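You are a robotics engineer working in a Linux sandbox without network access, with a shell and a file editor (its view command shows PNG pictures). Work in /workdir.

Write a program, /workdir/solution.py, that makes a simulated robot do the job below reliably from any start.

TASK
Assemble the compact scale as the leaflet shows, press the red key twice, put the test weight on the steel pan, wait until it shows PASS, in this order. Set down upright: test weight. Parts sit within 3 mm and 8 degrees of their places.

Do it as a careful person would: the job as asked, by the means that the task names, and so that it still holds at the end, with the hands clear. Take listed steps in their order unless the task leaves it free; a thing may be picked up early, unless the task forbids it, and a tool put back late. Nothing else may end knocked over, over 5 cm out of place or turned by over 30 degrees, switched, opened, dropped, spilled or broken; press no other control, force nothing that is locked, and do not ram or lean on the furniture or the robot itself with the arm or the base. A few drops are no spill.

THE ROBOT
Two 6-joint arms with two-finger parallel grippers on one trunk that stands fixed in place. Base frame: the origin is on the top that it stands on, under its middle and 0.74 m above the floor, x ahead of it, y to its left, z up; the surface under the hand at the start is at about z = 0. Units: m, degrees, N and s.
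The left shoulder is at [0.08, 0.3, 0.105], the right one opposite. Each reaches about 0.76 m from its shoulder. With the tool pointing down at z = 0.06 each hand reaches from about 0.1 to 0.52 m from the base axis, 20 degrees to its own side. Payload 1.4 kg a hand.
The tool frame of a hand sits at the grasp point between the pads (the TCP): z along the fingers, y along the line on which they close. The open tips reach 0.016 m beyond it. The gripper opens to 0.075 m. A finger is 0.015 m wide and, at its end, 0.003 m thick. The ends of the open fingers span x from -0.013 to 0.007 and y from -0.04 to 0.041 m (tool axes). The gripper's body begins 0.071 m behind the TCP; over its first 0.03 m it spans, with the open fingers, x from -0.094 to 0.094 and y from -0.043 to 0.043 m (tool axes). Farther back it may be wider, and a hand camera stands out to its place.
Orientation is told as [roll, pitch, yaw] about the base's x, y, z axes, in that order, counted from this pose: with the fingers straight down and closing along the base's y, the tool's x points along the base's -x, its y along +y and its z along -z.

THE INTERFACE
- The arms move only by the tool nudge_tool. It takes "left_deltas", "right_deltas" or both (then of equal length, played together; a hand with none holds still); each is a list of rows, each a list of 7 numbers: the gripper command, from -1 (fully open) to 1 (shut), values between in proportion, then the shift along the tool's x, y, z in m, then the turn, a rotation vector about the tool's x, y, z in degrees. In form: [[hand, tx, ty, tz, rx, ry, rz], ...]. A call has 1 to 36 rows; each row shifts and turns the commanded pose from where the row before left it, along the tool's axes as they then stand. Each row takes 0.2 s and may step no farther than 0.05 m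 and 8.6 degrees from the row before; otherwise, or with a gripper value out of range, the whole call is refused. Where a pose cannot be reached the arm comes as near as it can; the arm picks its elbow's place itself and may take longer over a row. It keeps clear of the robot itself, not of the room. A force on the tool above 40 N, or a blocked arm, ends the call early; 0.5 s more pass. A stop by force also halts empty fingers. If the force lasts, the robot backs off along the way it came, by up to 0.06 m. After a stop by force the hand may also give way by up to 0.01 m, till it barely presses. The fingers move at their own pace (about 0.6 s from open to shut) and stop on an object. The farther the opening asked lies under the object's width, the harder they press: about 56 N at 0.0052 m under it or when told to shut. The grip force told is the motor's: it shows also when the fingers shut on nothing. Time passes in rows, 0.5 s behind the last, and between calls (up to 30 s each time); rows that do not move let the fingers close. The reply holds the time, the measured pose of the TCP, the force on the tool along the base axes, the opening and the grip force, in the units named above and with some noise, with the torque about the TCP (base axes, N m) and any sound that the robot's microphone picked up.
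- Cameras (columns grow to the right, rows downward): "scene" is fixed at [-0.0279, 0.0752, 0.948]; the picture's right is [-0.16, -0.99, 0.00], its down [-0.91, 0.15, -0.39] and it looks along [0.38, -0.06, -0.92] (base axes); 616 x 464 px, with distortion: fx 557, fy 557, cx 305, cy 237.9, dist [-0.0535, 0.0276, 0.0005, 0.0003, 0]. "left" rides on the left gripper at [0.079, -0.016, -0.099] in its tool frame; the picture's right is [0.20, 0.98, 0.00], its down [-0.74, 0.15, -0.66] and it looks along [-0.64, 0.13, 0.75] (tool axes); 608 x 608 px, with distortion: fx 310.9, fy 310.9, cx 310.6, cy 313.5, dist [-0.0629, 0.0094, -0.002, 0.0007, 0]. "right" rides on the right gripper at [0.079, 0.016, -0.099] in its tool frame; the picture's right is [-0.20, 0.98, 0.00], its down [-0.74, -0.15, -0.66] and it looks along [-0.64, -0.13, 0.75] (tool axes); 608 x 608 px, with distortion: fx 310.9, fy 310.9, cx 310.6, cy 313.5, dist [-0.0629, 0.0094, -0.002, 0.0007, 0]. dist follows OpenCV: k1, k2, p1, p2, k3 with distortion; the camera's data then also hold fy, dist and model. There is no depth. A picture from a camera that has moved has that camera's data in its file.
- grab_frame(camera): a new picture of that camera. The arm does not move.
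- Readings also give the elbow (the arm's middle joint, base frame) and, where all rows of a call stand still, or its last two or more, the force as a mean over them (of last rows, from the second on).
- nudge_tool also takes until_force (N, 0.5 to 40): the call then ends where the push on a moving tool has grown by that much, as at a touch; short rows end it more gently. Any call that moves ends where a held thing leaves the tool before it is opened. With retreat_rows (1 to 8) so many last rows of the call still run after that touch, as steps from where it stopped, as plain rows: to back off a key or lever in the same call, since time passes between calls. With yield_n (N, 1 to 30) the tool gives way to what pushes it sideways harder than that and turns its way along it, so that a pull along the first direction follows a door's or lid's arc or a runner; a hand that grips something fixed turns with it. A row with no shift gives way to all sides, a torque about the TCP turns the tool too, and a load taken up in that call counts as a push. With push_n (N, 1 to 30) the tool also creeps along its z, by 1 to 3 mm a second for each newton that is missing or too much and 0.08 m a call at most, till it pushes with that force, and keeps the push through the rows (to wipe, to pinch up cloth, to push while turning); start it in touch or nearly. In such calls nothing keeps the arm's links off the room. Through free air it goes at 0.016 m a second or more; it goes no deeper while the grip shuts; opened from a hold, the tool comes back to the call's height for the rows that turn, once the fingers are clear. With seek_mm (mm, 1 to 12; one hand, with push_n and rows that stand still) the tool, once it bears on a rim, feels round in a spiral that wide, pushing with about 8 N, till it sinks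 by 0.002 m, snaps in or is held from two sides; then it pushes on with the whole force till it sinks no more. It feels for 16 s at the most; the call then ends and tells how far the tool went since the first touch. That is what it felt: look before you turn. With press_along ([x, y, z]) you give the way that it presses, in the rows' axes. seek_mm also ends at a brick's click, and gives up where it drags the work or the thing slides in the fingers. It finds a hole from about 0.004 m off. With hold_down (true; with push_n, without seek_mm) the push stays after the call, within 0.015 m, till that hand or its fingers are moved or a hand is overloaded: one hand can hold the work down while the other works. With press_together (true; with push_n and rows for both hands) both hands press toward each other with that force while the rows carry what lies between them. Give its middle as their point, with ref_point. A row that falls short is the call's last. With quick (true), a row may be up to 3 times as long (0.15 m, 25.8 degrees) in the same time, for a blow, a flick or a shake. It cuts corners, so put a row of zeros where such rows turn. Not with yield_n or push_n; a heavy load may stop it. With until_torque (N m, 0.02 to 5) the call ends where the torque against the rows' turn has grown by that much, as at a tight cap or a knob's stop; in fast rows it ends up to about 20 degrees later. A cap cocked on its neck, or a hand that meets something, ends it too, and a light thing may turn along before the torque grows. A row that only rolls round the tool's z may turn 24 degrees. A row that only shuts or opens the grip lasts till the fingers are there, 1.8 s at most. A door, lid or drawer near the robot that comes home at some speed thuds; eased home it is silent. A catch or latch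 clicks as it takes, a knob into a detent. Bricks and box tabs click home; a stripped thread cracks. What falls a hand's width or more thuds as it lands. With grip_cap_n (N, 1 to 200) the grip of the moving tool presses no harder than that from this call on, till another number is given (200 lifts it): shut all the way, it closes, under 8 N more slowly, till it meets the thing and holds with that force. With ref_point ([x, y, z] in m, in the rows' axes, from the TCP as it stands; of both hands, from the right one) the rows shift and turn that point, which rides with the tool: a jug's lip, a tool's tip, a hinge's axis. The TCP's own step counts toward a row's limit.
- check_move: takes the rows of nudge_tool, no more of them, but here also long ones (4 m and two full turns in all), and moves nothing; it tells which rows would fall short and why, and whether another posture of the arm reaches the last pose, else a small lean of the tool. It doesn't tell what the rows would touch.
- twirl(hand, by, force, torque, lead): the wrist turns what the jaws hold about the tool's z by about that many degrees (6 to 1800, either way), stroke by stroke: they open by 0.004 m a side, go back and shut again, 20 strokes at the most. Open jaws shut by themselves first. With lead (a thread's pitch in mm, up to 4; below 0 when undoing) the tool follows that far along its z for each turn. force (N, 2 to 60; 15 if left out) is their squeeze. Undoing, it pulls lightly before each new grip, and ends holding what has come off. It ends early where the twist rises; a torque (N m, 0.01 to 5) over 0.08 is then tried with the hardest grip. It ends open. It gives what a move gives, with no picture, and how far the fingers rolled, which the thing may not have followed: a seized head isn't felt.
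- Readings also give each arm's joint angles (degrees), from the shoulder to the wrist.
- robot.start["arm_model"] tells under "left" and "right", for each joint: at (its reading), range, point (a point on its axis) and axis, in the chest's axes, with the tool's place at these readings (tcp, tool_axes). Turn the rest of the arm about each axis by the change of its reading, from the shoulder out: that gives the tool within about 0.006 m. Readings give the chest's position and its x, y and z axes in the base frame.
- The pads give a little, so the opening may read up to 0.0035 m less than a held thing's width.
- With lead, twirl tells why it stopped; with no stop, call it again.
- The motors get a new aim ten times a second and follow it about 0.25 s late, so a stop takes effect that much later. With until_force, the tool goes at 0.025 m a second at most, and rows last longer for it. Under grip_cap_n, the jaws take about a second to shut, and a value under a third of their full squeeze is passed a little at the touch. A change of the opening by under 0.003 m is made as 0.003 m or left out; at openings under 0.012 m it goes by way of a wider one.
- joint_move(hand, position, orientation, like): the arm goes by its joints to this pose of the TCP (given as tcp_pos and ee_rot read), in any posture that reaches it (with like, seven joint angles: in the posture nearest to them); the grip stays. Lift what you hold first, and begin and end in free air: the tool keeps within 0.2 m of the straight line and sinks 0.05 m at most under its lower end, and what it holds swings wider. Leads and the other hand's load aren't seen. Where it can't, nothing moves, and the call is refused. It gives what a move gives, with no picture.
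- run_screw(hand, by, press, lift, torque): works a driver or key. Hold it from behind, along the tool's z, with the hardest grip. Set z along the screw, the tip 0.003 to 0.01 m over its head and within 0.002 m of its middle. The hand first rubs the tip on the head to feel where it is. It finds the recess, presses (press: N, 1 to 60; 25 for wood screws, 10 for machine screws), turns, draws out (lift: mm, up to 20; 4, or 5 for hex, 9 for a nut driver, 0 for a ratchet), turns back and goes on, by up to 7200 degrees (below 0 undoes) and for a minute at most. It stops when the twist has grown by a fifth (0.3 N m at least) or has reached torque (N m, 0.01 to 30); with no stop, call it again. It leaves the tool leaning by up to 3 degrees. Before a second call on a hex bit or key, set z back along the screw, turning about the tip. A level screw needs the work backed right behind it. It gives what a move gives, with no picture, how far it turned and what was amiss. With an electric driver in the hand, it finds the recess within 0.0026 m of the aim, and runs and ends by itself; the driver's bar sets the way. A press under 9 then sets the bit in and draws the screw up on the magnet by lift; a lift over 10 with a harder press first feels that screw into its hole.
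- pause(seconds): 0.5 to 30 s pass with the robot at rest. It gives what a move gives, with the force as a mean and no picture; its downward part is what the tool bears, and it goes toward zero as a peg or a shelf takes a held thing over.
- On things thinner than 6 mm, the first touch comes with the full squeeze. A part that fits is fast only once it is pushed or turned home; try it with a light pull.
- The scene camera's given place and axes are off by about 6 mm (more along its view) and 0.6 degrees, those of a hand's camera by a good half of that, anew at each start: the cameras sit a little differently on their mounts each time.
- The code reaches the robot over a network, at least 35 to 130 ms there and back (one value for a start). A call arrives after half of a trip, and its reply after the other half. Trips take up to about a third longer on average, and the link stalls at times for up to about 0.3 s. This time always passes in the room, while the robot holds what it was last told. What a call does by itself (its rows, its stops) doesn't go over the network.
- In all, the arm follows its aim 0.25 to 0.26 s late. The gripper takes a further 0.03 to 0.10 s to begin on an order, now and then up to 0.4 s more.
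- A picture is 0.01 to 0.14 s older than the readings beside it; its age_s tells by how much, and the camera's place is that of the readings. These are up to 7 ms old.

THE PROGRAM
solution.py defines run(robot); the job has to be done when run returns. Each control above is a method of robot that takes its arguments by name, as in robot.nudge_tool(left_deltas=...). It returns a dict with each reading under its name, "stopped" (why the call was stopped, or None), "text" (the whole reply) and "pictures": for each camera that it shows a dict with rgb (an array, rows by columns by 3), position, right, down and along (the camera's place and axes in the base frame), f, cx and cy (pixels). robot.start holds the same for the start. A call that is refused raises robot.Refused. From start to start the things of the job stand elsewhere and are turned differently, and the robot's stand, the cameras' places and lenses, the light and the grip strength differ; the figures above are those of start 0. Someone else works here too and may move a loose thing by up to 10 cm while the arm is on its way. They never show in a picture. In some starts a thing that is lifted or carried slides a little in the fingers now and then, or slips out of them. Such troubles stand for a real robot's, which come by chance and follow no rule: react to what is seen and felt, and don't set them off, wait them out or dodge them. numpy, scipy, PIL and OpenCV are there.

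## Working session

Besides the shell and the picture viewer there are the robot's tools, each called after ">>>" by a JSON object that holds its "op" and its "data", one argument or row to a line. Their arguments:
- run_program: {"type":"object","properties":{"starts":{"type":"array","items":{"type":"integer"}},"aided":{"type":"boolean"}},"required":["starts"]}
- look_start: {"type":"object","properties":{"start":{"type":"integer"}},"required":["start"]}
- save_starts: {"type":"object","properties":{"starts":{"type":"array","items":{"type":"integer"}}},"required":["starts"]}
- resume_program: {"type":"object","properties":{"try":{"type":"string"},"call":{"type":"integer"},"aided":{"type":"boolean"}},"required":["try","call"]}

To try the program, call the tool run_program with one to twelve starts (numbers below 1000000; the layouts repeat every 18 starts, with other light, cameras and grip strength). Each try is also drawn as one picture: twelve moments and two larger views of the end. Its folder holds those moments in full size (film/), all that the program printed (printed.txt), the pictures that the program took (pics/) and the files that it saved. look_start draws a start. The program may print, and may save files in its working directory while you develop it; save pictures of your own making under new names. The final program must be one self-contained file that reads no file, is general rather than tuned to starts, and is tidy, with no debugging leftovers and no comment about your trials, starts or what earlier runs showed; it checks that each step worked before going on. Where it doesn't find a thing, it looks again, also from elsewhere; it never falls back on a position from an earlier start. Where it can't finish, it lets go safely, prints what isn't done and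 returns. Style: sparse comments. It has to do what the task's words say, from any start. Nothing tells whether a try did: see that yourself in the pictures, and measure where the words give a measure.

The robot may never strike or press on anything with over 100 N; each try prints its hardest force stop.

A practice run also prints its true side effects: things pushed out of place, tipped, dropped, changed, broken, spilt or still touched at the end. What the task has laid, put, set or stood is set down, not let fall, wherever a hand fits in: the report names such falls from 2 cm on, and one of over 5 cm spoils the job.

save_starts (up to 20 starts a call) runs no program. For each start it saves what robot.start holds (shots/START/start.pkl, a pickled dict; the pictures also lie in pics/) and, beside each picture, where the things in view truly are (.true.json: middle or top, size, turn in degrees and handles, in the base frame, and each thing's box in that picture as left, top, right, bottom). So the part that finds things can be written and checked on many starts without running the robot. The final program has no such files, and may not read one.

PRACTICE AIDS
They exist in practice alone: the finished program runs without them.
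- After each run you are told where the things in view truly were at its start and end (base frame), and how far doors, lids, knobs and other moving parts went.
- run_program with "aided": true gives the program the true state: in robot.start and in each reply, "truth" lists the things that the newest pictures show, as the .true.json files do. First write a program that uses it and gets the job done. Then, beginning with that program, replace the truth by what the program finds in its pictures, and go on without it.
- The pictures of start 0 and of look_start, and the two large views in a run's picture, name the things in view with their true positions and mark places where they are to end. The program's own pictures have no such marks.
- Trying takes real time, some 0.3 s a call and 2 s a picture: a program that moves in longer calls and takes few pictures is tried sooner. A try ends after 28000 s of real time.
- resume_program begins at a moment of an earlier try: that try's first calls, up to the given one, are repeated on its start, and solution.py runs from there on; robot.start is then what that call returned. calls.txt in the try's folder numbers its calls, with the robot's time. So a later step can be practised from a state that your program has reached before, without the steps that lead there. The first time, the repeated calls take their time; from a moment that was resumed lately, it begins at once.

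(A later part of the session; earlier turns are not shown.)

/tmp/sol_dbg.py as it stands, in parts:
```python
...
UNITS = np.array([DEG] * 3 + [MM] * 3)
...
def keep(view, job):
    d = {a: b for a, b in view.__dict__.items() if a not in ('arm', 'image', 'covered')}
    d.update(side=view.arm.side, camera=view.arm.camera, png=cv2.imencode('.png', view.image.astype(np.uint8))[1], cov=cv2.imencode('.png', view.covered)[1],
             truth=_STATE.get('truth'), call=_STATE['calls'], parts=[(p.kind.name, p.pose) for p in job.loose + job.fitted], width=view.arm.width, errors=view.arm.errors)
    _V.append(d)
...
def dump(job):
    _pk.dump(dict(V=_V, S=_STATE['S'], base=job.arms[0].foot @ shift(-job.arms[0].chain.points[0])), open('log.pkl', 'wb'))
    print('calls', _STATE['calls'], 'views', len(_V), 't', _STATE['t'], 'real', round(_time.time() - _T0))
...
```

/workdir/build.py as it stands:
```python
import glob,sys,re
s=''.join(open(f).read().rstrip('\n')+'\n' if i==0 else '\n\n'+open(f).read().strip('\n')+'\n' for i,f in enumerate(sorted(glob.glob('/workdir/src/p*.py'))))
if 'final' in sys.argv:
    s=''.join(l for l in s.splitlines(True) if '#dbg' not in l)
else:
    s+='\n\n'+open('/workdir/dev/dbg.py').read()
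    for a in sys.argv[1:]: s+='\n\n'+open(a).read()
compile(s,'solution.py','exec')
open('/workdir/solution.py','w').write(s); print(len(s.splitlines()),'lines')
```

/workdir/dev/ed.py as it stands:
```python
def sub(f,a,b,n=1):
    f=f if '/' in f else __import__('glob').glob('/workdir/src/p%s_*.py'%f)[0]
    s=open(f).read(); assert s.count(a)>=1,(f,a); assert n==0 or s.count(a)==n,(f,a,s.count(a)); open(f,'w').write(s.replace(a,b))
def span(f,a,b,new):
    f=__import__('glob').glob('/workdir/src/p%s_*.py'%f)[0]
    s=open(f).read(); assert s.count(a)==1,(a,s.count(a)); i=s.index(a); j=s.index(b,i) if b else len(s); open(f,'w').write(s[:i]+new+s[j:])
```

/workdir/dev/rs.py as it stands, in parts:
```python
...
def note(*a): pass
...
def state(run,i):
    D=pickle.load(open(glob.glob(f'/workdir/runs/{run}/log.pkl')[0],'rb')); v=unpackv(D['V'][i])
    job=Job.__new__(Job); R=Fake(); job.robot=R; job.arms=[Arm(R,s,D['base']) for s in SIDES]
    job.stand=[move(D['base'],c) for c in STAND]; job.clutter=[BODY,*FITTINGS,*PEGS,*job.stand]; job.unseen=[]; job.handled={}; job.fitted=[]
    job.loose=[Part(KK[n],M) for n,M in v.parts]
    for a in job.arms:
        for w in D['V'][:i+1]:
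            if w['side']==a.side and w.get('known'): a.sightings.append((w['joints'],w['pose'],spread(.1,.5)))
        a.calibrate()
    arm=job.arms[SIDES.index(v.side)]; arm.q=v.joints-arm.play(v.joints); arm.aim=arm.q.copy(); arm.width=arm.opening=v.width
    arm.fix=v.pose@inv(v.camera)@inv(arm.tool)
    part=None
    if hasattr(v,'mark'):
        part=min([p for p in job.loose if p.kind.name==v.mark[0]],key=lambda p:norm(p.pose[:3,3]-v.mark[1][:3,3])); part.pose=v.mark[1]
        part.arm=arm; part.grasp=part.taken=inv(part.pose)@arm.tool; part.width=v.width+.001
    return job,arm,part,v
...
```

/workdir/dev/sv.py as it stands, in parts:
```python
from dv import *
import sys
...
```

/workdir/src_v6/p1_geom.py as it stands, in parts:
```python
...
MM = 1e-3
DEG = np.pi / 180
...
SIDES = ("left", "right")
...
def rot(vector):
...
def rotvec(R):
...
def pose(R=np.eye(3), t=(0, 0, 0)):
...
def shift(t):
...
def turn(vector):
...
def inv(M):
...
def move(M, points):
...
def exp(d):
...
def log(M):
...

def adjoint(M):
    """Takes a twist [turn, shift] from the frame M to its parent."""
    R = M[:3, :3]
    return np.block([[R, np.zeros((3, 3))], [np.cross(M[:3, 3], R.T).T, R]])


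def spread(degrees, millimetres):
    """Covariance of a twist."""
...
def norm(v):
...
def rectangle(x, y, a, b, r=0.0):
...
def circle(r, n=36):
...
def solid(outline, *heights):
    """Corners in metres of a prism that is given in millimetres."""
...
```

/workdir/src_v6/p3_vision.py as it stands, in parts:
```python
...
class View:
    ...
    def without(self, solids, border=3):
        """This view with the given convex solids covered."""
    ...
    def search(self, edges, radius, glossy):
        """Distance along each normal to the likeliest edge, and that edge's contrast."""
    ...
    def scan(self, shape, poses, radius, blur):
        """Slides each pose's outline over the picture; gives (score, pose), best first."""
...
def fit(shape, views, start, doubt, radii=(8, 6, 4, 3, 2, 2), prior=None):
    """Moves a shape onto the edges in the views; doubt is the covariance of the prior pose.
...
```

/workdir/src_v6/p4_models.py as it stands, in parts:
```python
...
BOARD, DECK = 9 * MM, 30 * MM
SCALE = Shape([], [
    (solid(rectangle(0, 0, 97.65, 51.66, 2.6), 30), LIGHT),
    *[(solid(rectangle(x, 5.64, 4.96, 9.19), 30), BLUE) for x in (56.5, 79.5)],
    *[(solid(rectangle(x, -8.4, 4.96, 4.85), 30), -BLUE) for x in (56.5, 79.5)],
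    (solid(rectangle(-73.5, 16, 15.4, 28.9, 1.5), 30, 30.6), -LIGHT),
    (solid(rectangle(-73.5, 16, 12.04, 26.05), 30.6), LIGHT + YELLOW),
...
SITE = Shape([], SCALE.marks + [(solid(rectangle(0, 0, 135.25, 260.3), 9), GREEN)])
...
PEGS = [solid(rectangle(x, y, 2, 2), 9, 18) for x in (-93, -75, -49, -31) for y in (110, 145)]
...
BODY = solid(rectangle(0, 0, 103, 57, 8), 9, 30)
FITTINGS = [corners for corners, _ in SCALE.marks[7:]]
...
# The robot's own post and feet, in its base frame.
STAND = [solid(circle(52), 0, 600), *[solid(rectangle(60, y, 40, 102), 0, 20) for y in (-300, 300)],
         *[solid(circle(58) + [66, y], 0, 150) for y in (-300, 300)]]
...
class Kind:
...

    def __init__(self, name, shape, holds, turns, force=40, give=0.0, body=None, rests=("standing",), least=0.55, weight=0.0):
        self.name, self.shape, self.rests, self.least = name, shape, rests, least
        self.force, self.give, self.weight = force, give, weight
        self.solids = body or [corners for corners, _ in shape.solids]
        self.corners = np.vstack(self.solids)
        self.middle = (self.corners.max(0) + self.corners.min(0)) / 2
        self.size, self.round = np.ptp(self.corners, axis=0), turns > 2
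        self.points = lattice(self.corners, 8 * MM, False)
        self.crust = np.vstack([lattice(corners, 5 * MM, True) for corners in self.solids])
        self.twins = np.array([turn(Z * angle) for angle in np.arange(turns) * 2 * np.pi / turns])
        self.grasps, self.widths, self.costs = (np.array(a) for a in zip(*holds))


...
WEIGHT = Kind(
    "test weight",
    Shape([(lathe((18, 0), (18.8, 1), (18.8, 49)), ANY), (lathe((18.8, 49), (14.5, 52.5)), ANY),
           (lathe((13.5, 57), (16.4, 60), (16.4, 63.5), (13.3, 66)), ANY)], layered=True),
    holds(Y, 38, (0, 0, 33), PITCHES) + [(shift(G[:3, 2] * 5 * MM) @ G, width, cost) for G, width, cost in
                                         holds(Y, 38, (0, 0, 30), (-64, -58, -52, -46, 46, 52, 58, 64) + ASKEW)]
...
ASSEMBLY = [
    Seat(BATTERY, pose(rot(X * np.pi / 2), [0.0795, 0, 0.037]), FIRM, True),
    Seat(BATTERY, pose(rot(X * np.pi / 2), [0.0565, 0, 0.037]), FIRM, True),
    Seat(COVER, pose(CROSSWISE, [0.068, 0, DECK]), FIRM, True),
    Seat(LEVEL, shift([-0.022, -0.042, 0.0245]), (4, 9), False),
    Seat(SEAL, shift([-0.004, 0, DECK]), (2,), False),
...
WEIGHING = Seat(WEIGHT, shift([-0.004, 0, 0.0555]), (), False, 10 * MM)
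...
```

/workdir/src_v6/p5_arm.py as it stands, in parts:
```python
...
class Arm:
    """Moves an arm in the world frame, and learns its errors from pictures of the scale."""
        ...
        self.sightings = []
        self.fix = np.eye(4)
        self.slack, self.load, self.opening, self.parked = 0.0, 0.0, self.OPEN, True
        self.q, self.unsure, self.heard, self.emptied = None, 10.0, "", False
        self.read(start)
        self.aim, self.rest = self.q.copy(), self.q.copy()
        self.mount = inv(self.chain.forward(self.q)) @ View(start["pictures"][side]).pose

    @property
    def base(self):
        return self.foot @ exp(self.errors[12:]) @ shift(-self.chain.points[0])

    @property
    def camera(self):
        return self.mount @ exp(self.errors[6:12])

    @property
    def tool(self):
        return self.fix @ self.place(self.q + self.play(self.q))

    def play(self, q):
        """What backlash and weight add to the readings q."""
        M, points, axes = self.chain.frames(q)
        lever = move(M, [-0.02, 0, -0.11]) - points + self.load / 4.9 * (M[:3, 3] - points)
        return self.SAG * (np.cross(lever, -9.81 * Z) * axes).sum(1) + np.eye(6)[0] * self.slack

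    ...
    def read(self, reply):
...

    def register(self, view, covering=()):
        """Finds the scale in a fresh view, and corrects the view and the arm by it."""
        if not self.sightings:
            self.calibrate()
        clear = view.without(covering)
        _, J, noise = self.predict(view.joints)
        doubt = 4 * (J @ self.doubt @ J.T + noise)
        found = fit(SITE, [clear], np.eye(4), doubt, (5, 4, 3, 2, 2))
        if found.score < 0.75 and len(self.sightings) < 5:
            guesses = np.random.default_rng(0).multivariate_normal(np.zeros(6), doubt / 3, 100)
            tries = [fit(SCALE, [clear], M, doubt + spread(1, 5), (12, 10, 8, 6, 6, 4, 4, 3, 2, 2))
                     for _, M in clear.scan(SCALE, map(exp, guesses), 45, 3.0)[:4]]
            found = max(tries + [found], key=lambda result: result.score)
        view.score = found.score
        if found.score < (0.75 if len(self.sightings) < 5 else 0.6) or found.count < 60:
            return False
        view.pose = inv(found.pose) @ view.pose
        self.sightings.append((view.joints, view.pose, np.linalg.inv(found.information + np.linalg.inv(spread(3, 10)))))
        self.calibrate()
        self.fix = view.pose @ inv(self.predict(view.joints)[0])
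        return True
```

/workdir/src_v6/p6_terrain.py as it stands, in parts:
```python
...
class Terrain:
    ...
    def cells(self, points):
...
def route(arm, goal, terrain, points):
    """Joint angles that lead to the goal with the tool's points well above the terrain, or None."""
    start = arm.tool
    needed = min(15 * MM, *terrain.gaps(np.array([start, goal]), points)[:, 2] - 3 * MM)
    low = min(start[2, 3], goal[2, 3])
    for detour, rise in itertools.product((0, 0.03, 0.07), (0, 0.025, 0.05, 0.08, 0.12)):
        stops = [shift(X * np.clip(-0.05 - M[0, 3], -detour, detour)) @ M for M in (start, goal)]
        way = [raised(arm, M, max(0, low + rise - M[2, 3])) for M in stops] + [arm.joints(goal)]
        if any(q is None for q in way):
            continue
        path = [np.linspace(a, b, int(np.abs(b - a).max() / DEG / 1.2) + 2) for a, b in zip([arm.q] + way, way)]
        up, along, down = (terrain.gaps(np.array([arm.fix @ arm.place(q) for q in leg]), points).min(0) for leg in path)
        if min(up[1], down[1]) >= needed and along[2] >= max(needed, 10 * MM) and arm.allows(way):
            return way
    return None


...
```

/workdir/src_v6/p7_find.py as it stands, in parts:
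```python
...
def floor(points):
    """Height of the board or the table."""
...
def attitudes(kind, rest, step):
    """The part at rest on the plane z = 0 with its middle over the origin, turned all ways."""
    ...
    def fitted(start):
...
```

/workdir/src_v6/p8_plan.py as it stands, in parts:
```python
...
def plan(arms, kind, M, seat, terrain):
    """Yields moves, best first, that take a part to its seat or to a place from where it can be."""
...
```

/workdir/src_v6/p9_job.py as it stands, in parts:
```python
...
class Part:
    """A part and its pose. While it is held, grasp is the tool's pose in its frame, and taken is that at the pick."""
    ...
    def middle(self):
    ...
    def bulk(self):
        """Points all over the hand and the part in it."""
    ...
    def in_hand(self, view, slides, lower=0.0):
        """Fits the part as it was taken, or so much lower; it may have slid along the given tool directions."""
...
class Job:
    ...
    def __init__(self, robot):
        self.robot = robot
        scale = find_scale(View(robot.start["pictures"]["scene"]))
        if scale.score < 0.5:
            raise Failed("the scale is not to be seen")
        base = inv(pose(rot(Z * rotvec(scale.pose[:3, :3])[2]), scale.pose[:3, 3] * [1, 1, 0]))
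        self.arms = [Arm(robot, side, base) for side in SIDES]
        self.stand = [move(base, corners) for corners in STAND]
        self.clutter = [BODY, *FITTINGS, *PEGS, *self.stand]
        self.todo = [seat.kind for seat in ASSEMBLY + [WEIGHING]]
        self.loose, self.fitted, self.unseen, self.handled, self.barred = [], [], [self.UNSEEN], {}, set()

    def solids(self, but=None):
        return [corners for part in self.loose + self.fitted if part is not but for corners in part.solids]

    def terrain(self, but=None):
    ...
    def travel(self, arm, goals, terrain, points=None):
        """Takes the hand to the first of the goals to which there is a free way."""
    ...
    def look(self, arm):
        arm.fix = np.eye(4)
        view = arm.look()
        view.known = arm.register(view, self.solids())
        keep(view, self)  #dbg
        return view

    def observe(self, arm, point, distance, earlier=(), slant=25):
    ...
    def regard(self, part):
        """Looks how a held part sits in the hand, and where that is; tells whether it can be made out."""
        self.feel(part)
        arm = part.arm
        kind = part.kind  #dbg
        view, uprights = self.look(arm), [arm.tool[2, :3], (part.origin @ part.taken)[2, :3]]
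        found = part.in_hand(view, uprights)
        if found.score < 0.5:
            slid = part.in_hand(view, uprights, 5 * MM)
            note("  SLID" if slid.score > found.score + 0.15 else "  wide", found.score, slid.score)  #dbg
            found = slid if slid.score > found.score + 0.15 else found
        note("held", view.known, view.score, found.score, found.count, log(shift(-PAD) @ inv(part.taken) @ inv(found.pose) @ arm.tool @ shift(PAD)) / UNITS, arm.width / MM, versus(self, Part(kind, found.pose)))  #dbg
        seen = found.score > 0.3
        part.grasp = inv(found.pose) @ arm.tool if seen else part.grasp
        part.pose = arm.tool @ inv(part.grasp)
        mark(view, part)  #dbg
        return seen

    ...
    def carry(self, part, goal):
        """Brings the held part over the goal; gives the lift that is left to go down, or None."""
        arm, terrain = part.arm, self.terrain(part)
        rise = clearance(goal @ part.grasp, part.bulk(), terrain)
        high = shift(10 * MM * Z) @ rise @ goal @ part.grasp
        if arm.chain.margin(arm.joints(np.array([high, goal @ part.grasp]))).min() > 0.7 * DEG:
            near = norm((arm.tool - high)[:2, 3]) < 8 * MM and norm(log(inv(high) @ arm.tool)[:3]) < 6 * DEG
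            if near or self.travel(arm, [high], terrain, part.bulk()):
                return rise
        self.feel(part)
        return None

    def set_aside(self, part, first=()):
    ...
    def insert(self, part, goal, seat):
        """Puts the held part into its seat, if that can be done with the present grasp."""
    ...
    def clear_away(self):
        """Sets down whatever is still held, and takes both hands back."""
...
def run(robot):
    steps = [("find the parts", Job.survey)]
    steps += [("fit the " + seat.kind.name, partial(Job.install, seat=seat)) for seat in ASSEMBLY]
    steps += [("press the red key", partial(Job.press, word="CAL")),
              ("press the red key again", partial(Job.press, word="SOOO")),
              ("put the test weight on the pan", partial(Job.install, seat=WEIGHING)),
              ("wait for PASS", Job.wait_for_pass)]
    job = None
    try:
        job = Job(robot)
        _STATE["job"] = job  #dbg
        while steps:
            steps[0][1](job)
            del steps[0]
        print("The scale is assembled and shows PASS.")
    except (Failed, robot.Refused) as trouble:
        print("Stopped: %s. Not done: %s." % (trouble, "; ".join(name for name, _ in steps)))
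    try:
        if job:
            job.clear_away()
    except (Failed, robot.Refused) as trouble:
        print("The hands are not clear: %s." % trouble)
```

```bash
cd /workdir/dev; python3 - <<'E'
from ed import *
sub('4','solid(rectangle(60, y, 40, 102), 0, 20)','solid(rectangle(60, y, 40, 102), 0, 2.5)')
sub('9','''        self.stand = [move(base, corners) for corners in STAND]
        self.clutter = [BODY, *FITTINGS, *PEGS, *self.stand]
''','')
sub('9','''    def solids(self, but=None):
''','''    @property
    def clutter(self):
        origin = np.mean([move(arm.base, arm.chain.points[0]) - arm.chain.points[0] for arm in self.arms], 0)
        return [BODY, *FITTINGS, *PEGS, *[corners + origin * [1, 1, 0] for corners in STAND]]

    def solids(self, but=None):
''')
sub('9','''        view.known = arm.register(view, self.solids())
        keep(view, self)  #dbg
        return view
''','''        view.known = arm.register(view, self.solids()) or self.follow(view)
        keep(view, self)  #dbg
        return view

    def follow(self, view):
        """Takes the world frame along if the view shows the scale pushed aside; tells whether it does."""
        guesses = [pose(rot(Z * yaw * DEG), [*place, 0]) for place in circle(0.02, 4) for yaw in range(-9, 10, 3)]
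        for _, M in view.scan(SCALE, guesses, 45, 3.0)[:3]:
            covering = [move(M, corners) if part in self.fitted else corners
                        for part in self.loose + self.fitted for corners in part.solids]
            found = fit(SITE, [view.without(covering)], M, spread([0.1, 0.1, 3], [5, 5, 0.5]))
            if found.score > 0.85 and found.count > 300:
                back = inv(flattened(found.pose))
                note("!! FOLLOW", log(back) / UNITS)  #dbg
                for arm in self.arms:
                    arm.rebase(back)
                for part in self.loose:
                    part.pose = back @ part.pose if part.arm or not floor(part.middle) else part.pose
                view.pose = back @ view.pose
                return view.arm.register(view, self.solids())
        return False
''')
sub('9','''        base = inv(pose(rot(Z * rotvec(scale.pose[:3, :3])[2]), scale.pose[:3, 3] * [1, 1, 0]))
        self.arms = [Arm(robot, side, base) for side in SIDES]
''','''        self.arms = [Arm(robot, side, inv(flattened(scale.pose))) for side in SIDES]
''')
sub('1','''def adjoint(M):''','''def flattened(M):
    """What a pose has of a slide and a turn on the plane z = 0."""
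    return exp(log(M) * [0, 0, 1, 1, 1, 0])


def adjoint(M):''')
sub('5','''    def register(self, view, covering=()):''','''    def rebase(self, M):
        self.foot = M @ self.foot
        self.sightings = [(joints, M @ camera, doubt) for joints, camera, doubt in self.sightings]

    def register(self, view, covering=()):''')
sub('5','''    def play(self, q):''','''    @property
    def headroom(self):
        """The least height at which to travel; a load makes the arm droop on the way."""
        return (10 + 3.5 * self.load) * MM

    def play(self, q):''')
sub('6','needed = min(15 * MM, *terrain','needed = min(arm.headroom + 5 * MM, *terrain')
sub('6','max(needed, 10 * MM) and','max(needed, arm.headroom) and')
sub('9','high = shift(10 * MM * Z) @ rise @ goal @ part.grasp','high = shift(arm.headroom * Z) @ rise @ goal @ part.grasp')
sub('9','''            if near or self.travel(arm, [high], terrain, part.bulk()):
                return rise
''','''            if near or self.travel(arm, [high], terrain, part.bulk()):
                if arm.load and not near:
                    self.regard(part)
                return rise
''')
sub('9','''            slid = part.in_hand(view, uprights, 5 * MM)
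''','''            height = np.ptp(move(part.pose, part.kind.corners)[:, 2])
            slid = max((part.in_hand(view, uprights, lower) for lower in np.arange(5 * MM, 6 * MM + height / 3, 7 * MM)), key=merit)
''')
sub('/workdir/dev/rs.py',"    job.stand=[move(D['base'],c) for c in STAND]; job.clutter=[BODY,*FITTINGS,*PEGS,*job.stand]; job.unseen","    job.unseen")
E
grep -n "stand\b" ../src/*.py; cat > /tmp/a.py <<'E'
import sys; sys.path.insert(0,'/workdir/dev')
from rs import *
D=pickle.load(open('/workdir/runs/038_start53/log.pkl','rb'))
job,arm,part,v=state('038_start53',135); part.taken=v.taken
up=[arm.tool[2,:3]]*2
for lo in (0,5,12,19,26):
    f=part.in_hand(v,up,lo*MM); print(lo,f.score,f.count,(move(f.pose,WEIGHT.middle)/MM).round(1))
print([np.array(t['centre'])-D['S'] for t in v.truth if t['name']=='test weight'])
E
python3 /tmp/a.py
```

```text
0 0.24107142857142858 27 [-120.3   96.5   68.7]
5 0.3103448275862069 36 [-120.    96.7   62.6]
12 0.28688524590163933 35 [-120.2   97.    58.1]
19 0.5461538461538461 71 [-120.5   96.4   47.1]
26 0.5984848484848485 79 [-120.9   96.7   42.6]
[array([-0.122,  0.096,  0.044])]
```

```bash
cd /workdir/dev; python3 - <<'E'
from ed import *
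sub('9','''    except (Failed, robot.Refused) as trouble:
        print("Stopped: %s. Not done: %s." % (trouble, "; ".join(name for name, _ in steps)))
    try:
        if job:
            job.clear_away()
    except (Failed, robot.Refused) as trouble:
''','''    except Exception as trouble:
        note("!! STOP", __import__("traceback").format_exc())  #dbg
        print("Stopped: %s. Not done: %s." % (trouble, "; ".join(name for name, _ in steps)))
    try:
        if job:
            job.clear_away()
    except Exception as trouble:
''')
E
cat > /tmp/m.py <<'E'
import pickle,glob,re,numpy as np
np.set_printoptions(suppress=True)
for f in sorted(glob.glob('/workdir/runs/0[23]*/log.pkl')):
    log=open(f.replace('log.pkl','log.txt')).read()
    m=re.search(r'v(\d+) ASTRAY the (.*) is not (where it was|under the hand)',log)
    if not m or 'slipped' in log[:m.start()]: continue
    D=pickle.load(open(f,'rb')); i=int(m.group(1)); name=m.group(2)
    a=[t for t in D['V'][0]['truth'] if t['name'].endswith(name)]
    b={}
    for V in D['V'][i:i+10]:
        for t in V['truth']:
            if t['name'].endswith(name) and all(np.linalg.norm(np.array(t['centre'])-u['centre'])>.01 for u in a): b=b or t
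    if b and a:
        u=min(a,key=lambda u:np.linalg.norm(np.array(b['centre'])-u['centre']))
        print(f.split('/')[-2],name,((np.array(u['centre'])-D['S'])*1000).round(),((np.array(b['centre'])-D['S'])*1000).round(),round(np.linalg.norm(np.array(b['centre'])-u['centre'])*1000),u.get('turn'),b.get('turn'),b['tilt'])
E
python3 /tmp/m.py 2>&1 | tail -50; ls /workdir/shots | tr '\n' ' '; cat /workdir/shots/5/pics/*scene.true.json | head -c 1500
```

```text
024_start1 battery [  5. 238.  16.] [ 75. 227.  16.] 71 None None 70
025_start1 battery [  5. 238.  16.] [-49. 176.  16.] 82 None None 123
025_start10 dust seal [-141.  241.   11.] [-199.  291.    5.] 77 None None 0
025_start4 dust seal [-141.  154.   11.] [-207.  216.    5.] 91 None None 0
025_start6 bubble level [-149.   95.    8.] [-170.  148.    8.] 57 None None 90
025_start8 battery [-143.  306.    7.] [-90. 330.   7.] 58 None None 87
026_start11 pan support [  8. 207.  16.] [ 37. 163.  16.] 53 None None 0
026_start2 dust seal [-10. 259.  14.] [ 7. 46. 35.] 215 None None 6
029_start21 battery [-199.   78.    7.] [-177.  164.    7.] 89 None None 68
029_start6 battery [-146.   55.   13.] [79.  0. 36.] 233 None None 6
031_start25 battery [-81. 331.   7.] [  7. 333.   7.] 88 None None 108
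031_start32 bubble level [-106. -108.   17.] [ -9. -87.  17.] 99 None None 0
031_start34 battery [-10. 101.  16.] [79.  0. 36.] 136 None None 10
033_start43 dust seal [-75. 266.  11.] [-13. 335.   5.] 93 None None 0
033_start53 pan support [ -48. -117.   16.] [ -34. -180.   16.] 65 None None 0
038_start53 pan support [ -48. -117.   16.] [ -32. -201.   16.] 86 None None 0
038_start54 battery [ -1. 160.  16.] [ 38. 234.  16.] 84 None None 148
038_start56 pan support [-121. -229.   16.] [ -76. -192.   16.] 58 None None 0
038_start57 battery [-199.   78.    7.] [-199.  156.    7.] 78 None None 152
038_start58 battery [-124.   69.   16.] [79.  1. 36.] 215 None None 11
038_start59 bubble level [-154.  -84.    8.] [-207.  -18.    8.] 85 None None 90
038_start60 battery [-146.   55.   13.] [-197.   50.    7.] 52 None None 7
038_start61 pan support [   8. -227.   16.] [  76. -213.   16.] 69 None None 0
0 1 10 11 12 13 14 15 16 17 2 3 4 48 5 53 6 7 8 9 {"time_s": 0.0, "things": [{"name": "dust seal", "centre": [0.174, 0.154, 0.01], "size": [0.03, 0.03, 0.009], "yaw": -118.0, "tilt": 23, "foot_top_z": [-0.002, 0.022], "box": [223, 272, 240, 289]}, {"name": "steel pan", "centre": [0.42, -0.124, 0.014], "size": [0.049, 0.072, 0.01], "yaw": 51.0, "tilt": 0, "foot_top_z": [0.009, 0.019], "box": [403, 209, 450, 249]}, {"name": "pan guard", "centre": [0.424, -0.235, 0.018], "size": [0.06, 0.083, 0.018], "yaw": 162.0, "tilt": 0, "foot_top_z": [0.009, 0.027], "box": [455, 225, 511, 280]}, {"name": "penlight battery", "centre": [0.246, 0.311, 0.007], "size": [0.05, 0.014, 0.014], "yaw": -48.0, "tilt": 146, "foot_top_z": [-0.002, 0.017], "box": [164, 205, 191, 219]}, {"name": "penlight battery", "centre": [0.251, 0.208, 0.016], "size": [0.05, 0.014, 0.014], "yaw": 55.0, "tilt": 0, "foot_top_z":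 [0.009, 0.023], "box": [217, 219, 235, 244]}, {"name": "battery cover", "centre": [0.351, 0.277, 0.015], "size": [0.063, 0.049, 0.018], "yaw": -29.0, "tilt": 10, "foot_top_z": [0.0, 0.031], "box": [199, 152, 240, 191]}, {"name": "bubble level", "centre": [0.164, -0.082, 0.008], "size": [0.016, 0.016, 0.015], "yaw": -88.0, "tilt": 90, "foot_top_z": [-0.003, 0.019], "box": [340, 338, 351, 349]}, {"name": "pan support", "centre": [0.31, -0.196, 0.016], "size": [0.044, 0.067, 0.014], "yaw": 5.0, "tilt": 0, "foot_top_z": [0.009, 0.023], "box": [417, 280, 461, 316]}, {"name": "red key", "centre": [0.255, -0.032, 0.031], "handles": [[0.255, -0.032, 0.
```

```bash
cd /workdir/dev; cat > cover.py <<'E'
import sys; sys.path.insert(0,'/workdir/dev')
from rs import *
rng=np.random.default_rng(int(sys.argv[1])); N=int(sys.argv[2])
lay={}
for f in sorted(glob.glob('/workdir/runs/03[138]*/log.pkl')+glob.glob('/workdir/runs/02[59]*/log.pkl'))[::-1]:
    n=f.split('/')[-2]; k=int(n.split('start')[1])%18
    if k not in lay:
        D=pickle.load(open(f,'rb'))
        i=next((i for i,v in enumerate(D['V']) if len(v['parts'])==9),None)
        if i is None: continue
        job=state(n,i)[0]; lay[k]=(n,job,[(p.kind,p.pose) for p in job.loose])
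print(sorted(lay),flush=True)
seats=ASSEMBLY+[WEIGHING]; done=0; out=[]
while done<N:
    n,job,parts=lay[rng.choice(list(lay))]
    s=rng.integers(9); seat=seats[s]
    P=[Part(k,M) for k,M in parts]; job.fitted=[]
    me=[p for p in P if p.kind is seat.kind]; me=me[rng.integers(len(me))]
    for st in seats[:s]:
        p=next(p for p in P if p.kind is st.kind and p is not me); P.remove(p); p.pose=st.pose; job.fitted.append(p)
    job.loose=P
    a=rng.uniform(0,2*np.pi); d=rng.uniform(.05,.1); c=me.middle
    up=me.pose[2,2]
    rest='lying' if abs(up)<.5 else 'standing'
    M=shift([c[0]+d*np.cos(a),c[1]+d*np.sin(a),0])@turn(Z*rng.uniform(0,7))@attitudes(me.kind,rest,360)[0]
    T=job.terrain(me); cr=move(M,me.kind.crust)
    h=T.widened[1][T.cells(cr)]
    if h.max()>BOARD+1e-4 or (h.max()>1e-4 and h.max()<BOARD-1e-4): continue
    if np.ptp(floor(cr))>0: continue
    me.pose=shift(floor(cr).max()*Z)@M
    done+=1; t=time.time()
    st=next(plan(job.arms,me.kind,me.pose,seat.pose,T),None)
    if st is None or st.cost>12:
        print(done,n,s,me.kind.name,rest,(me.middle/MM).round(),'base',(me.middle[:2]/MM-job.clutter[-5][:,:2].mean(0)/MM).round(),None if st is None else round(st.cost,1),flush=True)
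        out.append((n,s,[(p.kind.name,p.pose) for p in job.loose],[(p.kind.name,p.pose) for p in job.fitted],job.loose.index(me),st is None))
pickle.dump(out,open(f'/tmp/cover{sys.argv[1]}.pkl','wb')); print('done',done)
E
(OMP_NUM_THREADS=1 nohup python3 cover.py 1 700 > /tmp/cover1.txt 2>&1 &); cd ..; python3 build.py; sleep 60; cat /tmp/cover1.txt
```

```text
1878 lines
[0, 1, 2, 3, 4, 5, 6, 7, 8, 9, 10, 11, 12, 13, 14, 15, 16, 17]
31 038_start60 3 bubble level lying [-86.  73.  17.] base [239.  76.] 17.1
95 033_start52 8 test weight lying [-177.  -64.   19.] base [125. -60.] 12.1
```

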